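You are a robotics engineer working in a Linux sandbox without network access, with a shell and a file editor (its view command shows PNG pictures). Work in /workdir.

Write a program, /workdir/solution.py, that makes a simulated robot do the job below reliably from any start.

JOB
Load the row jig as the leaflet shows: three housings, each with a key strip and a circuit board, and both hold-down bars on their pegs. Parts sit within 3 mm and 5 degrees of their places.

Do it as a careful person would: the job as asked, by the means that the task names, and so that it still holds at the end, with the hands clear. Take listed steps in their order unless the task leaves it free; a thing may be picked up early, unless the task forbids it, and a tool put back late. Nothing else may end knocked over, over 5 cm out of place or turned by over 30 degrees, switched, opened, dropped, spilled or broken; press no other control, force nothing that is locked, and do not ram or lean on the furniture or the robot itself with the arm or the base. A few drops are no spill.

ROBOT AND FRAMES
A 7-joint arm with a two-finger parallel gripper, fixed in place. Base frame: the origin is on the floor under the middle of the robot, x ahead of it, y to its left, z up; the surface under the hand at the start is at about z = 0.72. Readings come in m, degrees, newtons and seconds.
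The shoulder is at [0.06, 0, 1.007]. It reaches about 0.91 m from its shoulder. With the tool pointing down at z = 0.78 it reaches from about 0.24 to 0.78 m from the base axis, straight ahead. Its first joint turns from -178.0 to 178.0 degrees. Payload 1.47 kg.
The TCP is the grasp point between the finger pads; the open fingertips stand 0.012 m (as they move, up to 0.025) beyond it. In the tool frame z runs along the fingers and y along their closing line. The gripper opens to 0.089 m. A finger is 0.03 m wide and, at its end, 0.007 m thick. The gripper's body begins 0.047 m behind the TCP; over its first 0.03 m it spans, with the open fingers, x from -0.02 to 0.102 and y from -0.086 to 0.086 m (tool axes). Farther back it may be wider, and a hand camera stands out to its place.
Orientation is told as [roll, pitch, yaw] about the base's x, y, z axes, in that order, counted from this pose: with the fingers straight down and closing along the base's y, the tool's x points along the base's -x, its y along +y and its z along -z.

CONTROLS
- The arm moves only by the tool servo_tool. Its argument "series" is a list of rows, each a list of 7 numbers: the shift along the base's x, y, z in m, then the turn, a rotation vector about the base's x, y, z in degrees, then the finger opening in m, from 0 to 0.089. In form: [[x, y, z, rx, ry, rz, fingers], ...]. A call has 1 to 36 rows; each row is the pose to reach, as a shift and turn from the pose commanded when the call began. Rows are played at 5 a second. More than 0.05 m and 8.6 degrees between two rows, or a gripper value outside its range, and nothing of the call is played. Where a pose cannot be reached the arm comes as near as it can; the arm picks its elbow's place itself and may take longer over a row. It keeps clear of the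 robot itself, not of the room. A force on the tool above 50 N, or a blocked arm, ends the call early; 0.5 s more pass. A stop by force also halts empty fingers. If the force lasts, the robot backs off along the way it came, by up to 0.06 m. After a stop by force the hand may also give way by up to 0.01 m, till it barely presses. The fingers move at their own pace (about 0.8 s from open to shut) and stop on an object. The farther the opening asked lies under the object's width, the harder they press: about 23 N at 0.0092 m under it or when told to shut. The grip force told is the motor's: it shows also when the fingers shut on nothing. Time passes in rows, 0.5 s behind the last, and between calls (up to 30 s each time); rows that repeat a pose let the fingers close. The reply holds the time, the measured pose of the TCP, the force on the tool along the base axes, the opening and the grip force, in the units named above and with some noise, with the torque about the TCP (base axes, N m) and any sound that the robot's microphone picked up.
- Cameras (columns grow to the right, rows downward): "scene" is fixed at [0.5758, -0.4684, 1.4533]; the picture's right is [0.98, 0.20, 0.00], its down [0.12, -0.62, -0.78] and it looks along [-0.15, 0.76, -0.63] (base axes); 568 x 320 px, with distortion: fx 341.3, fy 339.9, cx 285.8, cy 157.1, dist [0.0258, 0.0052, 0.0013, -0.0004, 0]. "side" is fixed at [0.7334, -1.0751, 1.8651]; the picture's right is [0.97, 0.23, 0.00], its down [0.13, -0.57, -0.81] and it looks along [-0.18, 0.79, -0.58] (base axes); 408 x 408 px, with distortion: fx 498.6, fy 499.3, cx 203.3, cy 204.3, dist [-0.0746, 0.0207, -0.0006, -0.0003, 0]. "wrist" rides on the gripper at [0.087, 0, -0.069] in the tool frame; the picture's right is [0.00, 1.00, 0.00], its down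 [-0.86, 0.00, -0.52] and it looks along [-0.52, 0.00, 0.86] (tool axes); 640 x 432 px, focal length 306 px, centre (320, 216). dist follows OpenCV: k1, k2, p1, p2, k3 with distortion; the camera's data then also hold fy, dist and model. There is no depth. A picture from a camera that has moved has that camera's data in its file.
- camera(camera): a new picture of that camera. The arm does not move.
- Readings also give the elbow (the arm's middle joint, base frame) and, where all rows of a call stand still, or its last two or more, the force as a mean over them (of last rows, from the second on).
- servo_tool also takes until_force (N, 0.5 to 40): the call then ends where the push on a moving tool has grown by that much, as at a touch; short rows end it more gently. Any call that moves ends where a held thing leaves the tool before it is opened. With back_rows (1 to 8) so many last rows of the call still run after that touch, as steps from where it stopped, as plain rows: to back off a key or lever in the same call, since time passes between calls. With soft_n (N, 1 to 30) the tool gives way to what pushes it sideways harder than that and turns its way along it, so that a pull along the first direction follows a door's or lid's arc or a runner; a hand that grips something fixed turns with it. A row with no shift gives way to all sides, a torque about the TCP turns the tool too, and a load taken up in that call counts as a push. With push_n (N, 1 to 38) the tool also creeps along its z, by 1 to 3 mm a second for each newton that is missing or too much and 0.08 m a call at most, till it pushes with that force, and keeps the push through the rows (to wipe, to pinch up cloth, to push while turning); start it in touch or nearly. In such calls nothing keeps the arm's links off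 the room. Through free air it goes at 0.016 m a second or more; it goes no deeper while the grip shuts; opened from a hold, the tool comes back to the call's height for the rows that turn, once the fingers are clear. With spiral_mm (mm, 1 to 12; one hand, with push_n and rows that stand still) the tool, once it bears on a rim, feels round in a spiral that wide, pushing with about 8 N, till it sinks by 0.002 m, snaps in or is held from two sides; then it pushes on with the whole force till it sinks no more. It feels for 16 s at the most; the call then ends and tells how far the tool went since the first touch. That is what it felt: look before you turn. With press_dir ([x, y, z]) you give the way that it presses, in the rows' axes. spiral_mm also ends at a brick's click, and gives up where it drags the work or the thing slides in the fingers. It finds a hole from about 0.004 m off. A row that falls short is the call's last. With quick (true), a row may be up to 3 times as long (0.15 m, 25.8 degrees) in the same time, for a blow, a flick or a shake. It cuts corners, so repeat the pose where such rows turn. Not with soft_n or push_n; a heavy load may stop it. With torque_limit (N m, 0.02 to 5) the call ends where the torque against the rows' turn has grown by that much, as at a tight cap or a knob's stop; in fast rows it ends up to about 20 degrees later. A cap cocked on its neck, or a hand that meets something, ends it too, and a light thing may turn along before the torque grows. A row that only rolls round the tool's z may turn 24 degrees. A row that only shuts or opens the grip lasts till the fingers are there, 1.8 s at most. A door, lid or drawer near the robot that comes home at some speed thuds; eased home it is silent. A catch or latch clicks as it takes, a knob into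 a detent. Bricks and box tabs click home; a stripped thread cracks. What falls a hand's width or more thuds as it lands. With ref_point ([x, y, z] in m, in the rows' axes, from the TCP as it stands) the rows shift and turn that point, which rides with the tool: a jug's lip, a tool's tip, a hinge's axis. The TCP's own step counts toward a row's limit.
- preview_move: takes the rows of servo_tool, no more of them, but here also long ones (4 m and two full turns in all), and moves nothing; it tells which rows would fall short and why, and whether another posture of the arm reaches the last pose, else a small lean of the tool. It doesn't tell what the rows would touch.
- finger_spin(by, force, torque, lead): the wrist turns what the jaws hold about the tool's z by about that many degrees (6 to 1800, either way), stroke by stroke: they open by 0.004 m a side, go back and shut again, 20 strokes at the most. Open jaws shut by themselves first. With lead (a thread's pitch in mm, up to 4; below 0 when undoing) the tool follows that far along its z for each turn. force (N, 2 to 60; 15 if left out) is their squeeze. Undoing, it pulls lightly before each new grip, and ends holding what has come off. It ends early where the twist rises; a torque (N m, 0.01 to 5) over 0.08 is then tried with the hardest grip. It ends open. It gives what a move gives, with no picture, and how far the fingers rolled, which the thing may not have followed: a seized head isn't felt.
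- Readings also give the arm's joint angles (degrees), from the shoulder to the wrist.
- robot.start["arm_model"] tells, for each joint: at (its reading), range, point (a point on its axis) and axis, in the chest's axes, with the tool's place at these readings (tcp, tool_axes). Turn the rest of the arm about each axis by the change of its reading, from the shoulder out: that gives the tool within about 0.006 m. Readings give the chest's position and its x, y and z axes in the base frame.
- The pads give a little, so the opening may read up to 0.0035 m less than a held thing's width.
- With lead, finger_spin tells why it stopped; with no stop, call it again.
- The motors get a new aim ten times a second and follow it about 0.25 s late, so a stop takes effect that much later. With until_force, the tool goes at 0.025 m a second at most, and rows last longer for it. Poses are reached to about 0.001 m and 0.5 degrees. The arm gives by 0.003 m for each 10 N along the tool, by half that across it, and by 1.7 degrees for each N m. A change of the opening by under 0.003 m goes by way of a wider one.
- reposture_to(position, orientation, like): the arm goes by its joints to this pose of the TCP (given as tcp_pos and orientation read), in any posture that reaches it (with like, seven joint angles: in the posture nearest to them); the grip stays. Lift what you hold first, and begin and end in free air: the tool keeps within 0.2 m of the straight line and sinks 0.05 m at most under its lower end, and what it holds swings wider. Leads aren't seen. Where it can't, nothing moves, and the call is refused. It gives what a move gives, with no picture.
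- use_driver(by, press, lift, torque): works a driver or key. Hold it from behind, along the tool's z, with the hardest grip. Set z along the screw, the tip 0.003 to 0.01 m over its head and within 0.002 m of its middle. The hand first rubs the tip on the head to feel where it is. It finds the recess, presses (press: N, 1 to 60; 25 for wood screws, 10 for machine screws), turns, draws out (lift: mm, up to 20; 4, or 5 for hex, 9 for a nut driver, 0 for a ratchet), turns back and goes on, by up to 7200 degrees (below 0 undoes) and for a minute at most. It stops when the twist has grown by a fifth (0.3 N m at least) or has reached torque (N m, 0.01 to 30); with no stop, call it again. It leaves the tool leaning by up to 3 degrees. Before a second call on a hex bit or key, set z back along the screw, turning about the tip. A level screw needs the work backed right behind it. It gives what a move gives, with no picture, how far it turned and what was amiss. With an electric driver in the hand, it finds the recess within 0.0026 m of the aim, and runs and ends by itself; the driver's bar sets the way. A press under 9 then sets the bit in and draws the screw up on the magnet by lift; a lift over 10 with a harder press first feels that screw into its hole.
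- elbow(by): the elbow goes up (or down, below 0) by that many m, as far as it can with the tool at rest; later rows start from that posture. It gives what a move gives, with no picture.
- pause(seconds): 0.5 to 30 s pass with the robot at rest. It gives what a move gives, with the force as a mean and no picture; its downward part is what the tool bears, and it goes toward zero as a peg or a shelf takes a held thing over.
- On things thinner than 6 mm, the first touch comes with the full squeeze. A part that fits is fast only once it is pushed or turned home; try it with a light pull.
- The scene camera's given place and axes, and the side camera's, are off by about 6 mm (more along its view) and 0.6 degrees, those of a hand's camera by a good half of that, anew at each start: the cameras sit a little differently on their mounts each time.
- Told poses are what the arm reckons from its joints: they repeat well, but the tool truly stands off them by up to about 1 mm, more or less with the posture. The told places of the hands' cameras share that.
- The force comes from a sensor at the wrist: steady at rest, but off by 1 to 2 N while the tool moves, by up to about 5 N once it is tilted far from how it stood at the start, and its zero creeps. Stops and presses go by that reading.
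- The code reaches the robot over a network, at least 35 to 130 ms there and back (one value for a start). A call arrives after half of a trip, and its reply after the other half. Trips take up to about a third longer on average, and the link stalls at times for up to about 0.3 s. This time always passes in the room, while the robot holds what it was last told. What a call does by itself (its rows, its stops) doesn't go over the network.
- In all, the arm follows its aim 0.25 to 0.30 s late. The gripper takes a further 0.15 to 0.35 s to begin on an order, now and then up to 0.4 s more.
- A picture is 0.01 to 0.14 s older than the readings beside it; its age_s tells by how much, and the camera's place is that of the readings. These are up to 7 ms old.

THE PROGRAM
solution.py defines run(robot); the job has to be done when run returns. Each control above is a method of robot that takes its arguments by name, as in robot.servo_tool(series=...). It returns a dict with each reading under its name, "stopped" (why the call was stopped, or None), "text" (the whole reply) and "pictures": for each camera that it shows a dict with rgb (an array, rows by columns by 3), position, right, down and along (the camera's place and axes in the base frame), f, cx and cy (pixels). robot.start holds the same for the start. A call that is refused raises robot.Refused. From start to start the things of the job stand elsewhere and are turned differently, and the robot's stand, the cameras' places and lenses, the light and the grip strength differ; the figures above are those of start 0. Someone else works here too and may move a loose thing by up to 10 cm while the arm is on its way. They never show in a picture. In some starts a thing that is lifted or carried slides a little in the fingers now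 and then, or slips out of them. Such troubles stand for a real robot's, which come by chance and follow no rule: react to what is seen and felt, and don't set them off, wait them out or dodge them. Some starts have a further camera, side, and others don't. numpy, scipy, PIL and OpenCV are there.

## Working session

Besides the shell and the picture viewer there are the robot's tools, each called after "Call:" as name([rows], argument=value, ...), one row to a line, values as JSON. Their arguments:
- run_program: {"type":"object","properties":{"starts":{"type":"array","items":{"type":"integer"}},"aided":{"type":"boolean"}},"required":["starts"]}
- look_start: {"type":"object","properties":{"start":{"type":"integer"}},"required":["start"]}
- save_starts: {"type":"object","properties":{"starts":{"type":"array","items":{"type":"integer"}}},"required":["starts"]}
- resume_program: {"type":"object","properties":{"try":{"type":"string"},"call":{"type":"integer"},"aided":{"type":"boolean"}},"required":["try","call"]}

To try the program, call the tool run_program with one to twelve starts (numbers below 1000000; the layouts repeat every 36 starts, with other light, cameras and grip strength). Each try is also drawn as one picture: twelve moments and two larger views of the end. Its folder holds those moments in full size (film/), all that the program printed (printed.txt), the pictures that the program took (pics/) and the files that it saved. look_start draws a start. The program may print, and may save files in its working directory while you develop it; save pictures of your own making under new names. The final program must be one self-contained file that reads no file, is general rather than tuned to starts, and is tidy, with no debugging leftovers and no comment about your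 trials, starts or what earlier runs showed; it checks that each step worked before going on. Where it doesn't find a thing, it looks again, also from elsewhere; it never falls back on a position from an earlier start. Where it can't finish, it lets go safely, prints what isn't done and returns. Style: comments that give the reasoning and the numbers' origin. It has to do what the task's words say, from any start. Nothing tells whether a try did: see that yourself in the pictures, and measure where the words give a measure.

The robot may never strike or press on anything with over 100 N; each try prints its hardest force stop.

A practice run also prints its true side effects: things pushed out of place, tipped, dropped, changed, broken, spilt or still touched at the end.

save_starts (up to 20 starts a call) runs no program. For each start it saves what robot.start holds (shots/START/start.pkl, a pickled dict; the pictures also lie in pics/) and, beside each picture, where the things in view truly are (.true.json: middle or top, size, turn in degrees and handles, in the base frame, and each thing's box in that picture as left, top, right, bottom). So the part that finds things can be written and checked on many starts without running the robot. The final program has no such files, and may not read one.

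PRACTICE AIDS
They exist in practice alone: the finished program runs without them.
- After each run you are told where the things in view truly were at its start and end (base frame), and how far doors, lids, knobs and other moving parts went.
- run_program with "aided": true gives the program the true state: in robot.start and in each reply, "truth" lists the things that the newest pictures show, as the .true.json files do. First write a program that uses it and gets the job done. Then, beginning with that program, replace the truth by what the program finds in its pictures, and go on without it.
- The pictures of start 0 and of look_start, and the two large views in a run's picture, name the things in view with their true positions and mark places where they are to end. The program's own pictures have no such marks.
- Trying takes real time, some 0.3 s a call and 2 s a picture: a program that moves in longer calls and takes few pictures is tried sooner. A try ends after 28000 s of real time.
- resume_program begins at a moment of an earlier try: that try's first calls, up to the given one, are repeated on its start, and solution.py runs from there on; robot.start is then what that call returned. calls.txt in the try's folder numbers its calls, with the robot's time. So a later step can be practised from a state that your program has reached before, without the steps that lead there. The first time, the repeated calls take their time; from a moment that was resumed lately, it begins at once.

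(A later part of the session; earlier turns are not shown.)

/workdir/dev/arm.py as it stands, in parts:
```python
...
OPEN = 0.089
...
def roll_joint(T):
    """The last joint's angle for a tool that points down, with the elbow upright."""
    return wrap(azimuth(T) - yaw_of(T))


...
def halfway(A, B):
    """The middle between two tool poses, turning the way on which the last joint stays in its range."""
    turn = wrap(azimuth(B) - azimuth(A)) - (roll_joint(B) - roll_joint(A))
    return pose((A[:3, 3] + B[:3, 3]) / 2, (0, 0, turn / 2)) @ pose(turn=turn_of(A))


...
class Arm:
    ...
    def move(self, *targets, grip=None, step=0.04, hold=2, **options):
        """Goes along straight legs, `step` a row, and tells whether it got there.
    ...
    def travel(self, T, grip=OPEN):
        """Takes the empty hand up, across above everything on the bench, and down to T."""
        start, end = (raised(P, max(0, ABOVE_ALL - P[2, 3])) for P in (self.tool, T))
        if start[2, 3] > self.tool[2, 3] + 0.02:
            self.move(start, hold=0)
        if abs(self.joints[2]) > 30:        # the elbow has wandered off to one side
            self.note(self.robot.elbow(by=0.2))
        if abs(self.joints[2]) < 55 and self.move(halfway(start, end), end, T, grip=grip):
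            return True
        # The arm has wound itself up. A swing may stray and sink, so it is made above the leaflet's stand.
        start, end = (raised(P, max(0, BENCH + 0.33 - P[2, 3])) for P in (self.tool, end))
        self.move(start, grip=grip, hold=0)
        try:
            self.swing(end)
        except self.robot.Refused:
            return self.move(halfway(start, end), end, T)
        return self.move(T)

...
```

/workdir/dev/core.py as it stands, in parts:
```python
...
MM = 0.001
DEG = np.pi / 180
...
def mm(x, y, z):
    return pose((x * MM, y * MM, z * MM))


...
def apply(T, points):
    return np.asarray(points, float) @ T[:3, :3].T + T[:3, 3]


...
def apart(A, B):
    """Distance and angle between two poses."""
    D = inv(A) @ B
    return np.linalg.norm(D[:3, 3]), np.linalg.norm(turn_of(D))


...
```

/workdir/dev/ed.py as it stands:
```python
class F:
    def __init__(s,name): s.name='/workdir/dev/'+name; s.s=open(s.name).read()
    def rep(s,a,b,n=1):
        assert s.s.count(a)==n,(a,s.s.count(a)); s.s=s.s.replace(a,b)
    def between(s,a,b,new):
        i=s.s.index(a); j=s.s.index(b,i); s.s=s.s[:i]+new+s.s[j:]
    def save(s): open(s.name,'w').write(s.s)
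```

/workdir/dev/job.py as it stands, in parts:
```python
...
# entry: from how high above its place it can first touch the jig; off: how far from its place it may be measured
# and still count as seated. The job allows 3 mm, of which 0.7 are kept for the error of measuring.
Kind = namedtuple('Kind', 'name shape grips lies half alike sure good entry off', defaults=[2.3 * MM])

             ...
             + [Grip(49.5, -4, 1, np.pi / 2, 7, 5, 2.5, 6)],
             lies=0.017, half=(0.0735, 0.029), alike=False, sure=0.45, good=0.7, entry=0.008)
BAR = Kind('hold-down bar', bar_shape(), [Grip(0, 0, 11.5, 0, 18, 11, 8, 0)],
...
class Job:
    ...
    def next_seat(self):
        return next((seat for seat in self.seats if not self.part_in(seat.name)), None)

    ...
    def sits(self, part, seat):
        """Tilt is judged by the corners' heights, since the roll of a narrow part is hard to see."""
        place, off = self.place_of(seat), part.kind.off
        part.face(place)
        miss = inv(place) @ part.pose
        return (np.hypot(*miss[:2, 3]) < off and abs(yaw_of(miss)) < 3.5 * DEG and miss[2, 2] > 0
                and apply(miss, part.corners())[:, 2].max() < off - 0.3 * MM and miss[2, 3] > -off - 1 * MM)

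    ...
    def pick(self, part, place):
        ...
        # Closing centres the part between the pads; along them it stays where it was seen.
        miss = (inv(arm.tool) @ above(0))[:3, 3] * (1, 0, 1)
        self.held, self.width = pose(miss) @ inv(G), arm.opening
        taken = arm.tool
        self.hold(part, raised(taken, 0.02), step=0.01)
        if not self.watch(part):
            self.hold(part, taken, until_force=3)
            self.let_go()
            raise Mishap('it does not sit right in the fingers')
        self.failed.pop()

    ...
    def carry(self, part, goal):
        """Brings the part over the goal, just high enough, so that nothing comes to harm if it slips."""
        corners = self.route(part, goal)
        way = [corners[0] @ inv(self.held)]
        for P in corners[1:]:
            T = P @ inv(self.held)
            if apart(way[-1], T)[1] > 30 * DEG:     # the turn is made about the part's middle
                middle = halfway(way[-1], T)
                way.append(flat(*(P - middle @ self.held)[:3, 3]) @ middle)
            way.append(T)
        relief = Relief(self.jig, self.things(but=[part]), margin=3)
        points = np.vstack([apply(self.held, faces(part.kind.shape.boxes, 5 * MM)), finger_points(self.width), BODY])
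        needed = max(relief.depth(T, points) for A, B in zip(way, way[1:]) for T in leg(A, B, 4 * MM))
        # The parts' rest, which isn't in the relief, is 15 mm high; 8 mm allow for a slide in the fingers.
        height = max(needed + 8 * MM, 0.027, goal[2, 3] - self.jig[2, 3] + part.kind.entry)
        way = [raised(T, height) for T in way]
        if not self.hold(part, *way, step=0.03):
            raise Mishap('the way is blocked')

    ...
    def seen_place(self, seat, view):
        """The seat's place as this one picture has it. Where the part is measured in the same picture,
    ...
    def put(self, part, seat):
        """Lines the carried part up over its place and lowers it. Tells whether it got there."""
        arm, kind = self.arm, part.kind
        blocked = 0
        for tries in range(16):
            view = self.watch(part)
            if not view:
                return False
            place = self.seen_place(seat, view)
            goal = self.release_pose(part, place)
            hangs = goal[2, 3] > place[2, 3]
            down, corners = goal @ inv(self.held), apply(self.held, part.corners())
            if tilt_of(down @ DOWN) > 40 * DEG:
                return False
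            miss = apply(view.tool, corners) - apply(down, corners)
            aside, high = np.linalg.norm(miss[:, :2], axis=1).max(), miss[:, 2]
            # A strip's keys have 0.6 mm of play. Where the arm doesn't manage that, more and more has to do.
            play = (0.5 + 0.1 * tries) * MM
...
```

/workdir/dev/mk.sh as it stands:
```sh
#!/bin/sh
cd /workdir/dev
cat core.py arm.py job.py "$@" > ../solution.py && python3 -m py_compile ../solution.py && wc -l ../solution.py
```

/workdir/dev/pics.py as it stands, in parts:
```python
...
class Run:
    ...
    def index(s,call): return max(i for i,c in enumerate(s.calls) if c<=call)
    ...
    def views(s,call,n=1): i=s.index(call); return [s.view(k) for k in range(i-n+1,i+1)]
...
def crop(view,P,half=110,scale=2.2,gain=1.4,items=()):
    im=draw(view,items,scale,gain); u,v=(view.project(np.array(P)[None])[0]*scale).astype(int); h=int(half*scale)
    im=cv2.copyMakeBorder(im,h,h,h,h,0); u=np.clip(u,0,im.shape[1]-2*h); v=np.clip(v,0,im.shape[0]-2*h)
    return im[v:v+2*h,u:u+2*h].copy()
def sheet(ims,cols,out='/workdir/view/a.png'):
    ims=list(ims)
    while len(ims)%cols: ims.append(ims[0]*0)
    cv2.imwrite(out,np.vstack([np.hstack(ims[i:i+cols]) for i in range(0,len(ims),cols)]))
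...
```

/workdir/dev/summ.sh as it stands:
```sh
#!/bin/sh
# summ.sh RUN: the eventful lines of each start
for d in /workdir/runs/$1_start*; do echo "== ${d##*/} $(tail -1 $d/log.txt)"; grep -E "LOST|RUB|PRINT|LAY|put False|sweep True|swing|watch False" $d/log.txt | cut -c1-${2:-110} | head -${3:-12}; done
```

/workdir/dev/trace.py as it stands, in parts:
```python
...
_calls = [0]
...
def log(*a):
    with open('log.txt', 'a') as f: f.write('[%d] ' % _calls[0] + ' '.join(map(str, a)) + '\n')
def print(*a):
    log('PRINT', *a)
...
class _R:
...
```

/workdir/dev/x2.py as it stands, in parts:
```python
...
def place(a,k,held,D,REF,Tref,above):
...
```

View /workdir/runs/030_start57/film.png

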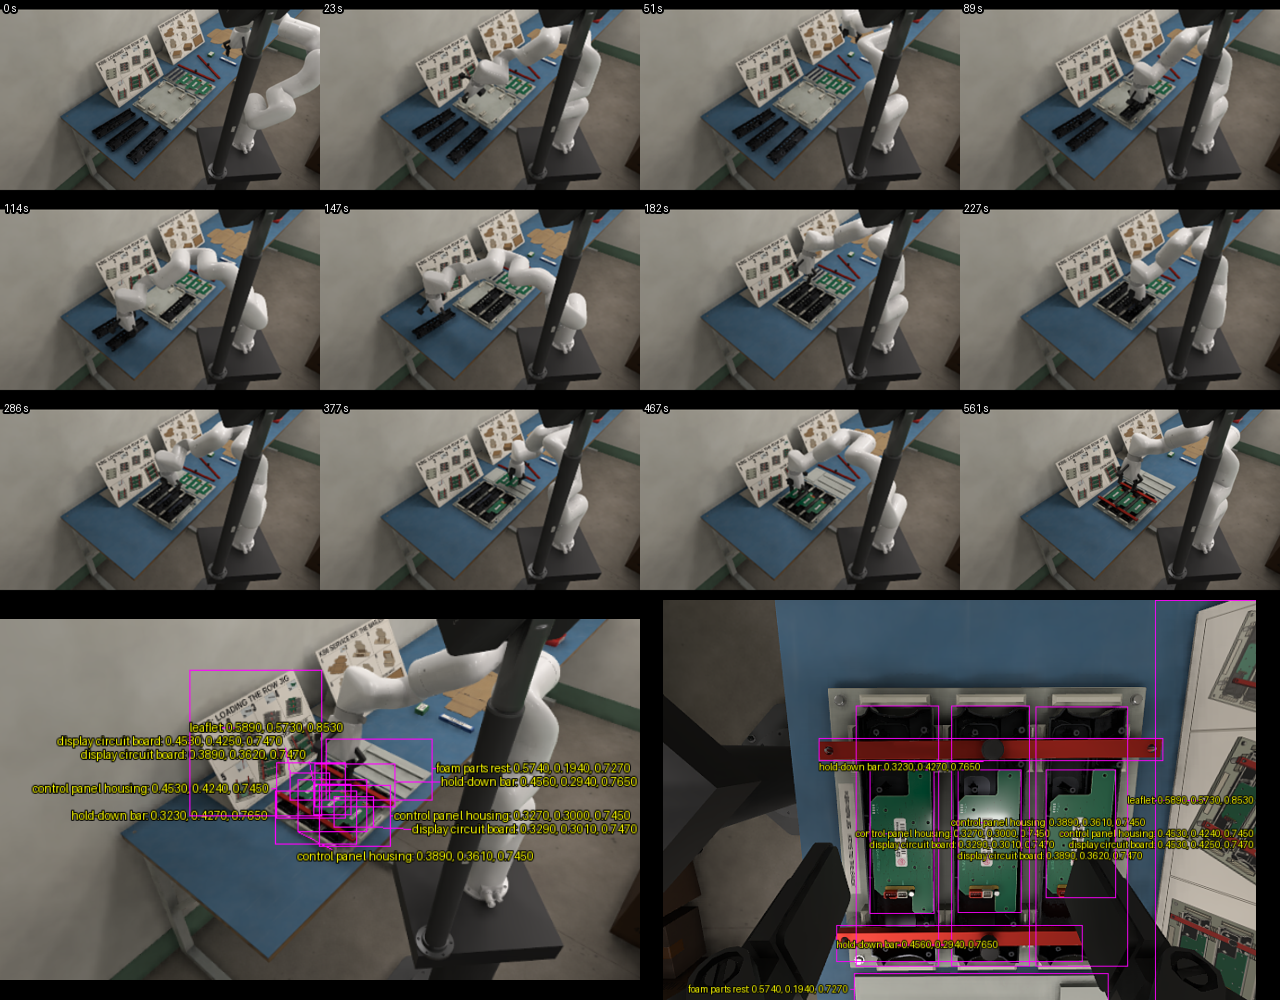

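```bash
cd /workdir/dev; cat > e.py <<'E'
from ed import F
f=F('job.py')
f.rep("""and still count as seated. The job allows 3 mm, of which 0.7 are kept for the error of measuring.
Kind = namedtuple('Kind', 'name shape grips lies half alike sure good entry off', defaults=[2.3 * MM])""",
"""and still count as seated: the job's 3 mm, less 1 mm for the error of measuring; aim: where it is put, from its place.
Kind = namedtuple('Kind', 'name shape grips lies half alike sure good entry off aim', defaults=[2 * MM, np.eye(4)])""")
f.rep("sure=0.45, good=0.7, entry=0.008)","""sure=0.45, good=0.7, entry=0.008,
             aim=mm(-0.6, 0.5, 0))      # away from the ribs on the housing's front wall and beside its right post""")
f.rep("[:, 2].max() < off - 0.3 * MM and","[:, 2].max() < off and")
f.rep("""            place = self.seen_place(seat, view)
            goal""","""            place = self.seen_place(seat, view) @ kind.aim
            goal""")
f.save()
f=F('arm.py')
f.rep("""        if abs(self.joints[2]) < 55 and self.move(halfway(start, end), end, T, grip=grip):
""","""        upright = abs(self.joints[2]) < 55 and abs(self.joints[6] * DEG - roll_joint(self.tool)) < 90 * DEG
        if upright and self.move(halfway(start, end), end, T, grip=grip):
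""")
f.save()
E
python3 e.py; cat > inject.py <<'E'

# ======== dev fault injection: parts fall during a carry ========
_rng = np.random.default_rng()
_drop = [None]; _drops = {}
_carry = Job.carry
def _carry2(self, part, goal):
    name = self.next_seat().name
    n, p = DROPS.get(part.kind.name, (0, 0))
    if _drops.get(name, 0) < n and _rng.random() < p and apart(part.pose, goal)[0] > 0.03:
        _drops[name] = _drops.get(name, 0) + 1; _drop[0] = self.width
    try: _carry(self, part, goal)
    finally: _drop[0] = None
Job.carry = _carry2
def _servo(self, **k):
    _calls[0] += 1
    if _drop[0] is None: return self._r.servo_tool(**k)
    w, _drop[0] = _drop[0], None
    rows = [list(r) for r in k['series']]; at = int(_rng.integers(1, max(2, len(rows) - 2))); g = rows[0][6]
    rows = (rows + [rows[-1]] * 3)[:at + 3]
    rows = [r[:6] + [min(OPEN, w + 0.005) if i >= at else g] for i, r in enumerate(rows)]
    self._r.servo_tool(series=rows)
    r = self._r.servo_tool(series=[[0] * 6 + [g]])
    r['stopped'] = f'INJECTED: left the tool in row {at} of {len(k["series"])}'
    return r
_R.servo_tool = _servo
_leaflet = leaflet
def leaflet(): return _leaflet()[:SEATS]
E
echo "DROPS = {'key strip': (4, 1.0)}; SEATS = 6" > cfg.py; sed -i 's/LOST|RUB/LOST|INJ|RUB/' summ.sh; ./mk.sh trace.py cfg.py inject.py
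```

```text
1328 ../solution.py
```

Call:
run_program(starts=[53,54,56,58])

```text
start 53: the program ran to its end; ended at 557 s after 380 calls; force stops 0; side effects: none; picture: runs/031_start53/film.png
truly, at the start (base frame, m): control panel housing middle [0.055, 0.458, 0.735], turned -40.0 degrees; rubber key strip middle [0.605, 0.208, 0.735], turned -44.0 degrees; display circuit board middle [0.455, 0.058, 0.738], turned -46.0 degrees; control panel housing middle [0.115, 0.549, 0.735], turned -43.0 degrees; rubber key strip middle [0.63, 0.231, 0.735], turned -46.0 degrees; display circuit board middle [0.51, 0.113, 0.738], turned -44.0 degrees; control panel housing middle [0.209, 0.621, 0.735], turned -52.0 degrees; rubber key strip middle [0.655, 0.253, 0.735], turned -45.0 degrees; display circuit board middle [0.566, 0.168, 0.738], turned -46.0 degrees; hold-down bar middle [0.623, 0.072, 0.735], turned -45.0 degrees; hold-down bar middle [0.703, -0.012, 0.735], turned -49.0 degrees
truly, at the end (base frame, m): control panel housing middle [0.293, 0.263, 0.745], turned -45.0 degrees; rubber key strip middle [0.308, 0.279, 0.737], turned -45.0 degrees; display circuit board middle [0.455, 0.057, 0.738], turned -46.0 degrees; control panel housing middle [0.355, 0.326, 0.745], turned -45.0 degrees; rubber key strip middle [0.37, 0.341, 0.737], turned -45.0 degrees; display circuit board middle [0.51, 0.113, 0.738], turned -44.0 degrees; control panel housing middle [0.417, 0.388, 0.745], turned -45.0 degrees; rubber key strip middle [0.432, 0.403, 0.737], turned -45.0 degrees; display circuit board middle [0.566, 0.168, 0.738], turned -46.0 degrees; hold-down bar middle [0.623, 0.072, 0.735], turned -45.0 degrees; hold-down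 bar middle [0.703, -0.012, 0.735], turned -49.0 degrees; leaflet middle [0.562, 0.529, 0.853], turned -45.0 degrees; foam parts rest middle [0.546, 0.147, 0.727], turned -45.0 degrees
truly, parts that move: mailer left inner wall turns from 90 (shut) to 0 (open) degrees: 0 at the start, 0 to 0 on the way, 0 at the end
['[372] PRINT The jig is loaded.\n']

start 54: the program ran to its end; ended at 1191 s after 698 calls; force stops 0; side effects: none; picture: runs/031_start54/film.png
truly, at the start (base frame, m): control panel housing middle [0.084, 0.505, 0.735], turned -42.0 degrees; rubber key strip middle [0.627, 0.236, 0.735], turned -46.0 degrees; display circuit board middle [0.474, 0.089, 0.738], turned -47.0 degrees; control panel housing middle [0.154, 0.579, 0.735], turned -44.0 degrees; rubber key strip middle [0.653, 0.257, 0.735], turned -47.0 degrees; display circuit board middle [0.53, 0.142, 0.738], turned -45.0 degrees; control panel housing middle [0.26, 0.703, 0.735], turned -28.0 degrees; rubber key strip middle [0.678, 0.279, 0.735], turned -46.0 degrees; display circuit board middle [0.587, 0.196, 0.738], turned -47.0 degrees; hold-down bar middle [0.661, 0.087, 0.735], turned -43.0 degrees; hold-down bar middle [0.754, -0.004, 0.735], turned 124.0 degrees
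truly, at the end (base frame, m): control panel housing middle [0.328, 0.299, 0.745], turned -45.0 degrees; rubber key strip middle [0.343, 0.314, 0.737], turned -45.0 degrees; display circuit board middle [0.474, 0.089, 0.738], turned -47.0 degrees; control panel housing middle [0.389, 0.361, 0.745], turned -45.0 degrees; rubber key strip middle [0.462, 0.419, 0.748], turned -45.0 degrees; display circuit board middle [0.53, 0.142, 0.738], turned -45.0 degrees; control panel housing middle [0.451, 0.423, 0.745], turned -45.0 degrees; rubber key strip middle [0.403, 0.376, 0.737], turned -45.0 degrees; display circuit board middle [0.586, 0.196, 0.738], turned -47.0 degrees; hold-down bar middle [0.661, 0.087, 0.735], turned -43.0 degrees; hold-down bar middle [0.754, -0.004, 0.735], turned 124.0 degrees; leaflet middle [0.628, 0.54, 0.853], turned -45.0 degrees; foam parts rest middle [0.567, 0.176, 0.727], turned -46.0 degrees
truly, parts that move: mailer left inner wall turns from 90 (shut) to 0 (open) degrees: 0 at the start, 0 to 0 on the way, 0 at the end; mailer left wall top turns from 90 (shut) to 0 (open) degrees: 0 at the start, 0 to 0 on the way, 0 at the end; mailer left front ear turns from 90 (shut) to 0 (open) degrees: -0 at the start, -0 to -0 on the way, -0 at the end; mailer left outer wall turns from 90 (shut) to 0 (open) degrees: 0 at the start, 0 to 0 on the way, 0 at the end
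['[691] PRINT Not in place: back key strip.\n']

start 56: the program ran to its end; ended at 786 s after 461 calls; force stops 0; side effects: none; picture: runs/031_start56/film.png
truly, at the start (base frame, m): control panel housing middle [0.327, 0.351, 0.735], turned -86.0 degrees; rubber key strip middle [0.525, -0.23, 0.735], turned -89.0 degrees; display circuit board middle [0.313, -0.231, 0.738], turned -91.0 degrees; control panel housing middle [0.446, 0.355, 0.735], turned -91.0 degrees; rubber key strip middle [0.559, -0.232, 0.735], turned -91.0 degrees; display circuit board middle [0.391, -0.231, 0.738], turned -89.0 degrees; control panel housing middle [0.559, 0.34, 0.735], turned -89.0 degrees; rubber key strip middle [0.592, -0.234, 0.735], turned -90.0 degrees; display circuit board middle [0.469, -0.231, 0.738], turned -91.0 degrees; hold-down bar middle [0.44, -0.366, 0.735], turned -98.0 degrees; hold-down bar middle [0.467, -0.45, 0.735], turned -83.0 degrees; foam parts rest middle [0.44, -0.232, 0.727], turned -90.0 degrees
truly, at the end (base frame, m): control panel housing middle [0.343, 0.029, 0.745], turned -90.0 degrees; rubber key strip middle [0.453, 0.031, 0.737], turned -90.0 degrees; display circuit board middle [0.313, -0.231, 0.738], turned -91.0 degrees; control panel housing middle [0.432, 0.03, 0.745], turned -90.0 degrees; rubber key strip middle [0.326, -0.208, 0.741], turned -90.0 degrees; display circuit board middle [0.391, -0.231, 0.738], turned -89.0 degrees; control panel housing middle [0.519, 0.03, 0.745], turned -90.0 degrees; rubber key strip middle [0.365, 0.029, 0.737], turned -90.0 degrees; display circuit board middle [0.469, -0.231, 0.738], turned -91.0 degrees; hold-down bar middle [0.44, -0.366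, 0.735], turned -98.0 degrees; hold-down bar middle [0.467, -0.45, 0.735], turned -83.0 degrees; leaflet middle [0.716, 0.097, 0.853], turned -90.0 degrees
truly, parts that move: mailer left inner wall turns from 90 (shut) to 0 (open) degrees: 0 at the start, 0 to 0 on the way, 0 at the end; mailer left wall top turns from 90 (shut) to 0 (open) degrees: 0 at the start, 0 to 0 on the way, 0 at the end; mailer left outer wall turns from 90 (shut) to 0 (open) degrees: 0 at the start, 0 to 0 on the way, 0 at the end
['[454] PRINT Not in place: back key strip.\n']

start 58: the program ran to its end; ended at 744 s after 507 calls; force stops 0; side effects: none; picture: runs/031_start58/film.png
truly, at the start (base frame, m): control panel housing middle [0.316, 0.298, 0.735], turned 86.0 degrees; rubber key strip middle [0.529, -0.278, 0.735], turned -92.0 degrees; display circuit board middle [0.317, -0.27, 0.738], turned -93.0 degrees; control panel housing middle [0.44, 0.297, 0.735], turned -91.0 degrees; rubber key strip middle [0.562, -0.281, 0.735], turned -93.0 degrees; display circuit board middle [0.395, -0.273, 0.738], turned -91.0 degrees; control panel housing middle [0.554, 0.295, 0.735], turned 98.0 degrees; rubber key strip middle [0.596, -0.284, 0.735], turned -92.0 degrees; display circuit board middle [0.473, -0.276, 0.738], turned -93.0 degrees; hold-down bar middle [0.413, -0.399, 0.735], turned -91.0 degrees; hold-down bar middle [0.415, -0.528, 0.735], turned -79.0 degrees
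truly, at the end (base frame, m): control panel housing middle [0.343, -0.019, 0.745], turned -90.0 degrees; rubber key strip middle [0.365, -0.02, 0.737], turned -90.0 degrees; display circuit board middle [0.317, -0.27, 0.738], turned -93.0 degrees; control panel housing middle [0.43, -0.02, 0.745], turned -90.0 degrees; rubber key strip middle [0.451, -0.021, 0.737], turned -90.0 degrees; display circuit board middle [0.395, -0.274, 0.738], turned -91.0 degrees; control panel housing middle [0.519, -0.019, 0.745], turned -90.0 degrees; rubber key strip middle [0.54, -0.02, 0.737], turned -90.0 degrees; display circuit board middle [0.473, -0.277, 0.738], turned -93.0 degrees; hold-down bar middle [0.413, -0.399, 0.735], turned -91.0 degrees; hold-down bar middle [0.415, -0.528, 0.735], turned -79.0 degrees; leaflet middle [0.731, -0.012, 0.853], turned -90.0 degrees; foam parts rest middle [0.444, -0.276, 0.727], turned -92.0 degrees
truly, parts that move: mailer left inner wall turns from 90 (shut) to 0 (open) degrees: 0 at the start, 0 to 0 on the way, 0 at the end
['[498] PRINT The jig is loaded.\n']
```

```bash
cd /workdir/runs; for d in 031_start*; do echo == $d; grep -E "INJ|recheck key|scan key|  fit |RUB|DONE.*strip|PRINT|sweep|LAY|put |grip " $d/log.txt | awk -F'[][]' '$2>100' | grep -v "it slipped" | sed 's/STOP INJECTED: left the tool in//; s/ F \[.*//; s/ d .*//; s/key strip//; s/cpu [0-9.]*//' | awk '/recheck/{r=1;next} /fit/{if(r){r=0; if($3>=0.8)print}; next} {print}' | grep -vE "grip.*\(0, 0, 1.5.* 0.0 -0.0 -?(180|0).0 short 0.0" | cut -c1-175; done
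```

```text
== 031_start53
[102]   put True 0.4 0.2 -0.6 0.3 -0.3 0.0
[126]      row 8 of 20
[134]   scan   ['(264.0 161.8 10.4 2.0 -1.0 -0.0)', '(261.9 127.9 10.6 1.5 0.0 -0.5)', '(215.2 -85.1 16.4 -33.5 -5.4 1.0)']
[134]   grip (215.2 -85.1 16.4 -33.5 -5.4 1.0) (58, 0, 1.5, 0, 16) 62.3 -2.1 29.3 5.1 10.0 0.9 short 1.4 stretch 0.753
[142]      row 10 of 24
[153]   scan   ['(264.0 161.8 10.4 2.0 -1.0 -0.0)', '(261.9 128.7 10.7 2.9 -0.2 -0.6)', '(217.7 -27.2 17.1 -2.0 0.0 177.0)']
[161]      row 4 of 14
[169]       fit 0.96 seen 3.00 (162.8 -87.4 24.5 0.7 6.2 -0.2)
[178]      row 2 of 11
[189]       fit 0.94 seen 2.93 (149.9 -85.6 26.0 0.9 8.9 2.3)
[189]   grip (149.9 -85.6 26.0 0.9 8.9 2.3) (0, 0, 1.5, 0, 16) 0.0 0.0 26.5 0.0 -0.0 180.0 short 0.5 stretch 0.483
[205]   put True 0.3 0.3 16.3 -0.4 -0.2 -0.1
[219]       fit 0.96 seen 3.00 (0.3 -65.9 13.2 2.2 -0.5 -0.2)
[219] DONE front  -0.1 0.6 -0.5 2.2 -0.5 -0.2
[227]      row 12 of 18
[234]       fit 0.96 seen 3.00 (70.6 1.0 25.5 0.9 -3.6 -0.2)
[242]      row 4 of 8
[249]   scan   ['(264.0 161.8 10.4 2.0 -1.0 -0.0)', '(3.9 2.4 22.2 1.0 -0.4 0.0)']
[290]   put True 0.6 -0.2 16.1 0.1 0.0 -0.0
[300]       fit 0.96 seen 3.00 (0.7 22.3 13.2 3.1 -0.5 -0.4)
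[300] DONE middle  0.1 0.4 -0.5 3.1 -0.5 -0.3
[308]      row 6 of 16
[315]       fit 0.95 seen 3.00 (177.6 89.4 21.3 1.9 8.5 -0.1)
[323]      row 8 of 12
[331]   scan   ['(4.5 89.8 22.1 0.8 -0.3 -0.5)']
[353]   put True -0.5 0.8 13.6 -0.0 0.0 0.1
[363]       fit 0.99 seen 3.00 (0.1 109.7 12.9 2.6 -0.2 0.1)
[363] DONE back  0.1 0.1 -0.8 2.6 -0.2 0.0
[372] PRINT The jig is loaded.
== 031_start54
[103]   put True -0.0 0.6 0.3 -0.2 -0.1 -0.3
[127]      row 15 of 19
[136]   scan   ['(261.6 146.1 11.1 -2.5 -0.1 179.0)', '(258.8 112.3 11.1 -0.5 -0.4 178.2)', '(15.3 -88.4 21.9 1.1 -0.2 0.2)']
[147]   put True 0.2 0.7 15.2 -0.3 -0.1 -0.2
[158]       fit 0.99 seen 3.00 (0.2 -66.3 13.3 1.6 -0.2 -0.0)
[158] DONE front  0.0 -0.0 -0.4 1.6 -0.2 0.1
[166]      row 1 of 17
[174]   scan   ['(258.5 74.6 11.7 -1.6 0.4 177.9)', '(262.0 146.6 11.4 -2.5 0.3 178.9)']
[182]      row 5 of 18
[189]   scan   ['(258.5 74.3 11.3 -0.9 0.3 177.8)', '(261.7 16.6 18.1 1.5 -1.3 0.0)']
[197]      row 4 of 14
[204]       fit 0.95 seen 3.00 (184.0 0.1 21.0 -0.5 3.7 -0.4)
[212]      row 5 of 12
[219]   scan   ['(258.5 74.3 11.3 -0.9 0.3 177.8)', '(75.9 -0.0 24.6 0.6 -2.7 0.3)']
[225] PRINT middle : the fingers did not close on it
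[232]       fit 0.94 seen 3.00 (75.2 -1.8 24.5 16.7 -2.0 0.4)
[244]   put True -0.5 -0.2 18.7 0.3 -0.1 -0.1
[254]       fit 0.98 seen 3.00 (-1.5 20.4 13.3 1.7 -0.3 -0.0)
[254] DONE middle  -0.8 -0.0 -0.4 1.7 -0.3 -0.1
[262]      row 9 of 14
[269]   scan   ['(21.9 88.1 22.0 0.6 -0.1 0.8)']
[277]      row 1 of 5
[284]   scan   []
[284] sweep True
[309]   scan   ['(10.1 97.1 24.1 46.0 0.1 -0.1)']
[309]   grip (10.1 97.1 24.1 46.0 0.1 -0.1) (0, 0, 1.5, 0, 16) 0.0 0.0 26.5 0.0 -0.0 -0.0 short 2.4 stretch 0.553
[313] PRINT back : the fingers meet something
[321]       fit 0.81 seen 3.00 (9.7 96.7 25.2 50.8 -0.1 -0.2)
[321]   grip (9.7 96.7 25.2 50.8 -0.1 -0.2) (0, 0, 1.5, 0, 16) 0.0 2.2 27.1 5.0 -0.0 180.0 short 0.9 stretch 0.551
[325] PRINT back : the fingers meet something
[334]   scan   []
[334] sweep True
[359]   scan   ['(10.1 97.0 23.9 45.5 0.5 0.1)', '(604.7 -74.7 14.0 43.3 -0.7 88.3)']
[359]   grip (10.1 97.0 23.9 45.5 0.5 0.1) (-15, 0, 1.5, 0, 16) -15.0 0.0 26.5 0.0 -0.0 180.0 short 2.5 stretch 0.554
[364] PRINT back : the fingers meet something
[373]   scan   ['(604.7 -74.7 14.0 43.3 -0.7 88.3)']
[373]   grip (604.7 -74.7 14.0 43.3 -0.7 88.3) (-58, 0, 1.5, 0, 16) -70.5 1.9 31.3 5.8 29.9 -177.1 short 0.0 stretch 1.065
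[378] PRINT back : it is not where it was
[385]   scan   []
[385] sweep True
[410]   scan   ['(9.6 96.0 24.4 48.1 0.3 -0.1)', '(603.4 -75.0 16.9 44.2 -2.0 88.9)']
[410]   grip (603.4 -75.0 16.9 44.2 -2.0 88.9) (-58, 0, 1.5, 0, 16) -70.5 1.9 31.3 5.8 29.9 -177.1 short 0.0 stretch 1.070
[416] PRINT back : it is not where it was
[423]   scan   ['(9.6 96.0 24.4 48.1 0.3 -0.1)']
[423]   grip (9.6 96.0 24.4 48.1 0.3 -0.1) (0, 0, 1.5, 0, 16) 0.0 0.0 26.5 0.0 -0.0 -0.0 short 4.2 stretch 0.549
[427] PRINT back : the fingers meet something
[436]       fit 0.81 seen 3.00 (9.7 95.8 25.3 51.4 -0.1 -0.2)
[436]   grip (9.7 95.8 25.3 51.4 -0.1 -0.2) (30, 0, 1.5, 0, 16) 30.0 2.2 27.1 -5.0 -0.0 -0.0 short 0.9 stretch 0.549
[440] PRINT back : the fingers meet something
[449]       fit 0.81 seen 3.00 (9.8 95.6 24.8 51.1 -0.2 -0.2)
[449]   grip (9.8 95.6 24.8 51.1 -0.2 -0.2) (-30, 0, 1.5, 0, 16) -30.0 2.2 27.1 5.0 -0.0 180.0 short 1.4 stretch 0.552
[453] PRINT back : the fingers meet something
[462]   scan   []
[462] sweep True
[488]   scan   []
[488] sweep True
[514]   scan   ['(9.6 95.5 24.5 48.3 -0.0 -0.1)']
[514]   grip (9.6 95.5 24.5 48.3 -0.0 -0.1) (0, 0, 1.5, 0, 16) 0.0 0.0 26.5 0.0 -0.0 180.0 short 4.3 stretch 0.549
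[518] PRINT back : the fingers meet something
[529]   scan   []
[529] sweep True
[556]   scan   []
[556] sweep True
[581]   scan   ['(9.6 96.1 24.8 49.4 -0.0 -0.3)']
[581]   grip (9.6 96.1 24.8 49.4 -0.0 -0.3) (30, 0, 1.5, 0, 16) 30.0 2.2 27.1 -5.0 -0.0 -0.0 short 0.9 stretch 0.552
[586] PRINT back : the fingers meet something
[594]       fit 0.81 seen 3.00 (9.9 95.4 25.0 51.5 -0.2 -0.2)
[594]   grip (9.9 95.4 25.0 51.5 -0.2 -0.2) (45, 0, 1.5, 0, 16) 45.0 2.2 27.1 -5.0 -0.0 -0.0 short 1.2 stretch 0.549
[598] PRINT back : the fingers meet something
[608]       fit 0.81 seen 3.00 (9.5 95.2 24.8 51.3 -0.2 -0.2)
[608]   grip (9.5 95.2 24.8 51.3 -0.2 -0.2) (15, 0, 1.5, 0, 16) 15.0 2.2 27.1 -5.0 -0.0 -0.0 short 1.4 stretch 0.548
[613] PRINT back : the fingers meet something
[621]   scan   []
[621] sweep True
[649]   scan   ['(598.5 -75.9 28.3 45.3 -10.4 92.3)', '(605.7 -77.5 11.4 43.4 -3.3 89.3)']
[649]   grip (598.5 -75.9 28.3 -45.3 10.4 -87.7) (58, 0, 1.5, 0, 16) 70.5 -1.9 31.3 5.8 29.9 2.9 short 2.6 stretch 1.087
[654] PRINT back : it is not where it was
[661]   scan   []
[661] sweep True
[686]   scan   ['(9.8 95.4 24.5 -47.4 -0.3 179.7)']
[686]   grip (9.8 95.4 24.5 47.4 0.3 -0.3) (-15, 0, 1.5, 0, 16) -15.0 0.0 26.5 0.0 -0.0 180.0 short 3.0 stretch 0.550
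[690] PRINT back : the fingers meet something
[691] PRINT Not in place: back .
== 031_start56
[123]      row 7 of 20
[130]   scan   ['(264.5 161.1 10.5 1.1 0.0 0.4)', '(262.5 128.1 10.0 2.3 -0.0 -0.5)']
[138]      row 9 of 21
[145]   scan   ['(264.5 161.1 10.5 1.1 0.0 0.4)']
[153]      row 7 of 22
[160]   scan   ['(262.9 -32.8 20.3 3.7 -3.8 0.5)', '(256.7 -86.3 16.8 -43.3 -0.2 -0.1)']
[168]      row 12 of 15
[178]   scan   ['(256.7 -86.3 16.8 -43.3 -0.2 -0.1)', '(1.1 -64.0 16.7 16.7 -0.8 0.3)']
[178]   RUB 0.6 2.5 3.0 16.7 -0.8 0.3
[205]       fit 0.96 seen 3.00 (0.7 -66.1 13.7 -0.0 -0.5 0.1)
[205] DONE front  0.0 0.1 0.0 -0.0 -0.5 0.3
[205]   grip (256.7 -86.3 16.8 -43.3 -0.2 -0.1) (-58, 0, 1.5, 0, 16) -66.5 0.0 30.1 0.0 20.0 180.0 short 0.0 stretch 0.636
[214]      row 17 of 24
[225]       fit 0.97 seen 3.00 (101.3 0.7 25.5 0.9 -3.5 0.8)
[225]   grip (101.3 0.7 25.5 0.9 -3.5 0.8) (-15, 0, 1.5, 0, 16) -15.0 0.0 26.5 0.0 -0.0 180.0 short 0.0 stretch 0.453
[233]      row 2 of 9
[240]       fit 0.97 seen 3.00 (80.2 1.6 24.9 0.6 -2.9 1.1)
[244] PRINT middle : the fingers meet something
[256]       fit 0.97 seen 3.00 (80.1 1.8 24.3 1.1 -2.9 1.2)
[260] PRINT middle : the fingers meet something
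[270]       fit 0.98 seen 3.00 (80.2 1.9 25.1 1.9 -2.9 1.1)
[277] PRINT middle : the fingers did not close on it
[289]       fit 0.99 seen 3.00 (80.3 5.1 24.5 1.7 -2.8 1.1)
[289]   grip (80.3 5.1 24.5 1.7 -2.8 1.1) (-30, 0, 1.5, 0, 16) -30.0 0.0 26.5 0.0 -0.0 180.0 short 0.0 stretch 0.450
[297]      row 3 of 8
[308]   scan   ['(16.6 1.0 21.7 0.9 -0.3 -0.3)']
[328]   put True -0.1 1.8 14.0 -0.2 -0.4 -0.0
[342]       fit 0.98 seen 3.00 (-0.3 22.0 12.6 1.1 -0.3 0.1)
[342] DONE middle  -0.2 0.0 -1.1 1.1 -0.3 0.1
[342] sweep True
[367]   scan   ['(239.1 -104.2 12.3 7.4 -0.3 -0.3)']
[367]   grip (239.1 -104.2 12.3 7.4 -0.3 -0.3) (-45, 0, 1.5, 0, 16) -45.0 0.0 26.5 0.0 -0.0 180.0 short 0.0 stretch 0.322
[369] PRINT back : it is not where it was
[378]   scan   []
[378] sweep True
[404]   scan   []
[404] sweep True
[428]   scan   []
[428] sweep True
[453]   scan   []
[454] PRINT Not in place: back .
== 031_start58
[114]   put True 0.4 0.1 -0.1 0.3 0.0 -0.2
[142]      row 11 of 20
[149]   scan   ['(260.8 131.8 10.5 -2.1 0.1 177.1)', '(264.3 165.2 11.8 -4.8 -1.5 178.8)', '(129.4 -86.1 27.7 -0.7 -3.4 179.2)']
[149]   grip (129.4 -86.1 27.7 0.7 3.4 -0.8) (0, 0, 1.5, 0, 16) 0.0 0.0 26.5 0.0 -0.0 180.0 short 1.2 stretch 0.386
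[157]      row 5 of 10
[168]   scan   ['(260.8 131.8 10.5 -2.1 0.1 177.1)', '(264.3 165.2 11.8 -4.8 -1.5 178.8)', '(23.9 -86.2 21.8 0.6 -0.3 0.0)']
[180]      row 2 of 5
[189]   scan   ['(260.8 131.8 10.5 -2.1 0.1 177.1)', '(264.3 165.2 11.8 -4.8 -1.5 178.8)', '(2.0 -67.1 18.4 0.5 -0.1 0.2)']
[189]   RUB 1.9 -1.4 4.7 0.5 -0.1 0.2
[211]       fit 0.91 seen 3.00 (-0.4 -65.8 13.0 1.7 0.1 0.1)
[211] DONE front  0.4 0.1 -0.7 1.7 0.1 0.2
[220]      row 3 of 18
[228]   scan   ['(262.7 49.6 17.9 -3.7 1.4 179.4)', '(264.4 164.9 11.4 -2.0 0.4 177.8)']
[237]      row 2 of 15
[246]   scan   ['(260.7 1.7 15.1 1.3 -0.4 -0.5)', '(264.2 165.0 11.2 3.5 0.0 -2.0)']
[246]   grip (260.7 1.7 15.1 1.3 -0.4 -0.5) (0, 0, 1.5, 0, 16) 0.0 0.0 26.5 0.0 -0.0 180.0 short 0.7 stretch 0.592
[255]      row 2 of 14
[264]   scan   ['(264.2 165.0 11.2 3.5 0.0 -2.0)', '(214.0 1.5 14.0 -0.5 -6.1 -1.4)']
[264]   grip (214.0 1.5 14.0 -0.5 -6.1 -1.4) (0, 0, 1.5, 0, 16) 4.3 0.0 28.7 0.0 -10.0 180.0 short 0.0 stretch 0.578
[273]      row 1 of 13
[282]       fit 0.81 seen 3.00 (213.5 -0.2 14.3 -0.2 -6.3 -0.9)
[282]   grip (213.5 -0.2 14.3 -0.2 -6.3 -0.9) (0, 0, 1.5, 0, 16) 4.3 0.0 28.7 0.0 -10.0 180.0 short 0.0 stretch 0.573
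[296]   put True 0.2 -0.7 15.7 0.3 0.2 -0.3
[309]       fit 0.91 seen 3.00 (0.8 20.6 13.1 0.3 0.2 -0.1)
[309] DONE middle  0.9 -0.4 -0.6 0.3 0.2 -0.2
[318]      row 11 of 16
[326]       fit 0.94 seen 3.00 (46.3 88.6 21.1 1.4 7.3 -0.0)
[334]      row 1 of 5
[341]   scan   ['(18.4 99.7 21.7 36.2 -1.7 174.9)']
[341]   grip (18.4 99.7 21.7 -36.2 1.7 -5.1) (0, 0, 1.5, 0, 16) -4.3 0.0 28.7 0.0 -10.0 -0.0 short 1.7 stretch 0.882
[344] PRINT back : the hand does not get to it
[351]       fit 0.86 seen 3.00 (19.6 98.8 20.4 -26.3 -1.6 -5.0)
[351]   grip (19.6 98.8 20.4 -26.3 -1.6 -5.0) (0, 0, 1.5, 0, 16) 0.0 0.0 26.5 0.0 -0.0 180.0 short 3.7 stretch 0.807
[354] PRINT back : the hand does not get to it
[361]       fit 0.86 seen 3.00 (18.8 99.0 20.1 -18.5 -1.0 -5.0)
[361]   grip (18.8 99.0 20.1 -18.5 -1.0 -5.0) (15, 0, 1.5, 0, 16) 15.0 0.0 26.5 0.0 -0.0 -0.0 short 0.6 stretch 0.749
[367] PRINT back : the fingers meet something
[374]       fit 0.88 seen 3.00 (19.0 98.9 19.9 -16.5 -1.5 -4.9)
[374]   grip (19.0 98.9 19.9 -16.5 -1.5 -4.9) (15, 0, 1.5, 0, 16) 15.0 0.0 26.5 0.0 -0.0 -0.0 short 0.8 stretch 0.734
[378] PRINT back : the fingers meet something
[385]       fit 0.90 seen 3.00 (18.8 98.9 20.1 -15.6 -1.5 -5.0)
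[385]   grip (18.8 98.9 20.1 -15.6 -1.5 -5.0) (30, 0, 1.5, 0, 16) 30.0 0.0 26.5 0.0 -0.0 -0.0 short 0.3 stretch 0.728
[389] PRINT back : the fingers meet something
[396]       fit 0.90 seen 3.00 (19.2 99.3 19.8 -14.3 -1.2 -4.9)
[396]   grip (19.2 99.3 19.8 -14.3 -1.2 -4.9) (15, 0, 1.5, 0, 16) 15.0 0.0 26.5 0.0 -0.0 -0.0 short 0.0 stretch 0.718
[400] PRINT back : the fingers meet something
[407]       fit 0.89 seen 3.00 (19.0 99.8 20.0 -14.6 -1.5 -4.8)
[407]   grip (19.0 99.8 20.0 -14.6 -1.5 -4.8) (30, 0, 1.5, 0, 16) 25.7 0.0 28.7 0.0 -10.0 -0.0 short 0.0 stretch 0.721
[413] PRINT back : the fingers did not close on it
[420]       fit 0.90 seen 3.00 (19.1 101.7 20.6 -14.4 1.4 -7.5)
[420]   grip (19.1 101.7 20.6 -14.4 1.4 -7.5) (30, 0, 1.5, 0, 16) 30.0 0.0 26.5 0.0 -0.0 -0.0 short 0.8 stretch 0.721
[424] PRINT back : the fingers meet something
[431]       fit 0.91 seen 3.00 (18.9 102.1 20.4 -12.8 1.5 -7.5)
[431]   grip (18.9 102.1 20.4 -12.8 1.5 -7.5) (30, 0, 1.5, 0, 16) 30.0 0.0 26.5 0.0 -0.0 -0.0 short 0.6 stretch 0.709
[435] PRINT back : the fingers meet something
[442]       fit 0.90 seen 3.00 (18.9 102.1 20.0 -12.8 1.4 -7.6)
[442]   grip (18.9 102.1 20.0 -12.8 1.4 -7.6) (30, 0, 1.5, 0, 16) 25.7 0.0 28.7 0.0 -10.0 -0.0 short 0.0 stretch 0.711
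[460]   put True -0.1 0.1 11.6 -0.0 -0.4 0.2
[470]       fit 0.90 seen 3.00 (0.3 108.4 15.2 -11.8 -0.2 -0.1)
[470]   RUB 0.2 -1.0 1.5 -11.8 -0.2 -0.1
[491]       fit 0.96 seen 3.00 (-0.3 109.3 12.9 3.0 -0.1 0.3)
[491] DONE back  0.7 0.0 -0.8 3.0 -0.1 0.3
[498] PRINT The jig is loaded.
```

```bash
cd /workdir/dev; python3 - <<'E'
from pics import *
ims=[]
for n,c,p in (('031_start54',317,(10,97,25)),('031_start54',321,(10,97,25)),('031_start58',396,(19,99,25)),('031_start56',130,(240,-100,20)),('031_start56',160,(240,-100,20)),('031_start56',378,(240,-100,20))):
    r=Run(n); v=r.views(c)[0]; im=crop(v,apply(r.J,np.array(p)*MM),half=110,scale=2.0,gain=1.5 if '56' not in n else 1.1); cv2.putText(im,f'{n}:{c}',(5,15),0,0.5,(0,255,255),1); ims.append(im)
sheet(ims,3)
E
```

```text
(no output)
```

View /workdir/view/a.png

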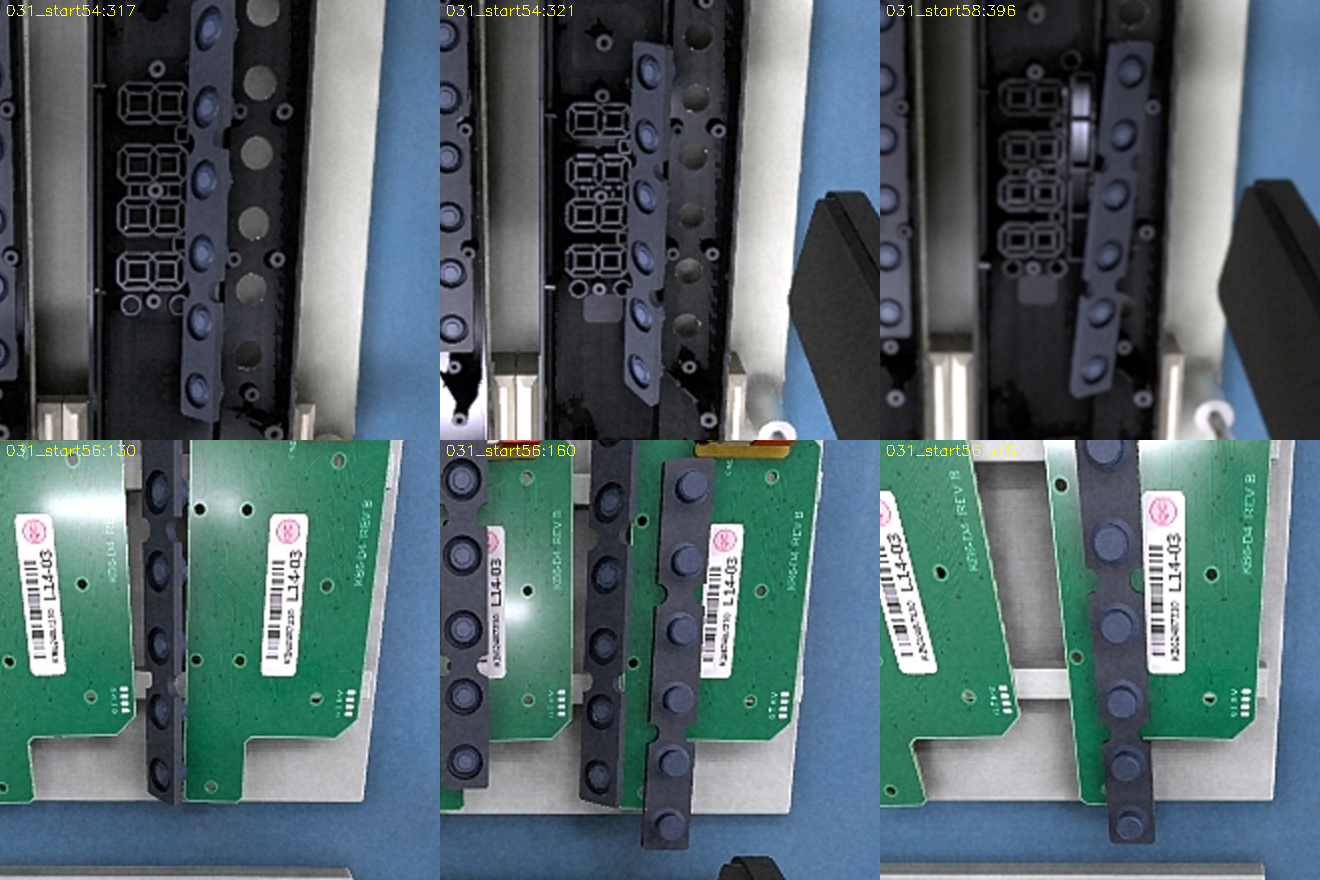

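```bash
cd /workdir/dev; cat > drops.py <<'E'
# drops.py RUN [all]: one line per fall: where it was gripped next, and what went wrong until it was carried again
import glob,re,sys,collections
short={'the fingers meet something':'M','the fingers did not close on it':'C','the hand does not get to it':'H','it is not where it was':'N','it does not sit right in the fingers':'W','the way is blocked':'B'}
for f in sorted(glob.glob(f'/workdir/runs/{sys.argv[1]}_start*/log.txt')):
    L=open(f).read().split('\n'); out=[]; cur=None; seat=''; n=0
    for l in L:
        c=l.split(']')[0][1:]
        if 'FILL' in l: seat=' '.join(l.split()[2:-2])
        if 'left the tool' in l or 'slipped' in l and not (cur and cur[0]==c): cur=[c,seat,'',''] ; out.append(cur); n+=1; continue
        if 'DONE' in l: cur=None; continue
        ev=''
        for k,v in short.items():
            if k in l: ev=v
        for k,v in (('sweep True','S'),('LAY','L'),('RUB','r'),('LOST','X'),('RESCUE','R'),('TURN','T'),('NUDGE','U')):
            if k in l: ev=v
        if ev and not cur: cur=[c,seat,'(no fall)','']; out.append(cur)
        if cur and not cur[2] and '  grip (' in l: cur[2]=l[l.index('('):l.index(')')+1]
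        if cur: cur[3]+=ev
    print('==',f.split('/')[3],n,'falls;',L[-3][:90],L[-2])
    for o in out:
        if len(o[3].replace('r',''))>=(1 if len(sys.argv)>2 else 2) or 'S' in o[3]: print('  ',*o)
E
python3 drops.py 031; sed -i 's/if not self.hold(part, \*way, step=0.03):/# Slowly with a strip, which would tumble if it fell at speed.\n        if not self.hold(part, *way, step=0.015 if part.kind is STRIP else 0.03):/' job.py
echo "DROPS = {'housing': (2, 1.0), 'circuit board': (3, 1.0), 'hold-down bar': (4, 1.0)}; SEATS = 11" > cfg.py;  ./mk.sh trace.py cfg.py inject.py
```

```text
== 031_start53 9 falls; [372] PRINT The jig is loaded. [372] end t 556.8 cpu 33
== 031_start54 7 falls; [691] PRINT Not in place: back key strip. [691] end t 1191.0 cpu 225
   277 back key strip (10.1 97.1 24.1 46.0 0.1 -0.1) SMMSMNSNMMMSSMSSMMMSNSM
== 031_start56 7 falls; [454] PRINT Not in place: back key strip. [454] end t 785.7 cpu 125
   233 middle key strip (80.2 1.6 24.9 0.6 -2.9 1.1) MMC
   342 back key strip (no fall) SNSSS
== 031_start58 9 falls; [498] PRINT The jig is loaded. [498] end t 743.5 cpu 51
   334 back key strip (18.4 99.7 21.7 -36.2 1.7 -5.1) HHMMMMCMMr
1329 ../solution.py
```

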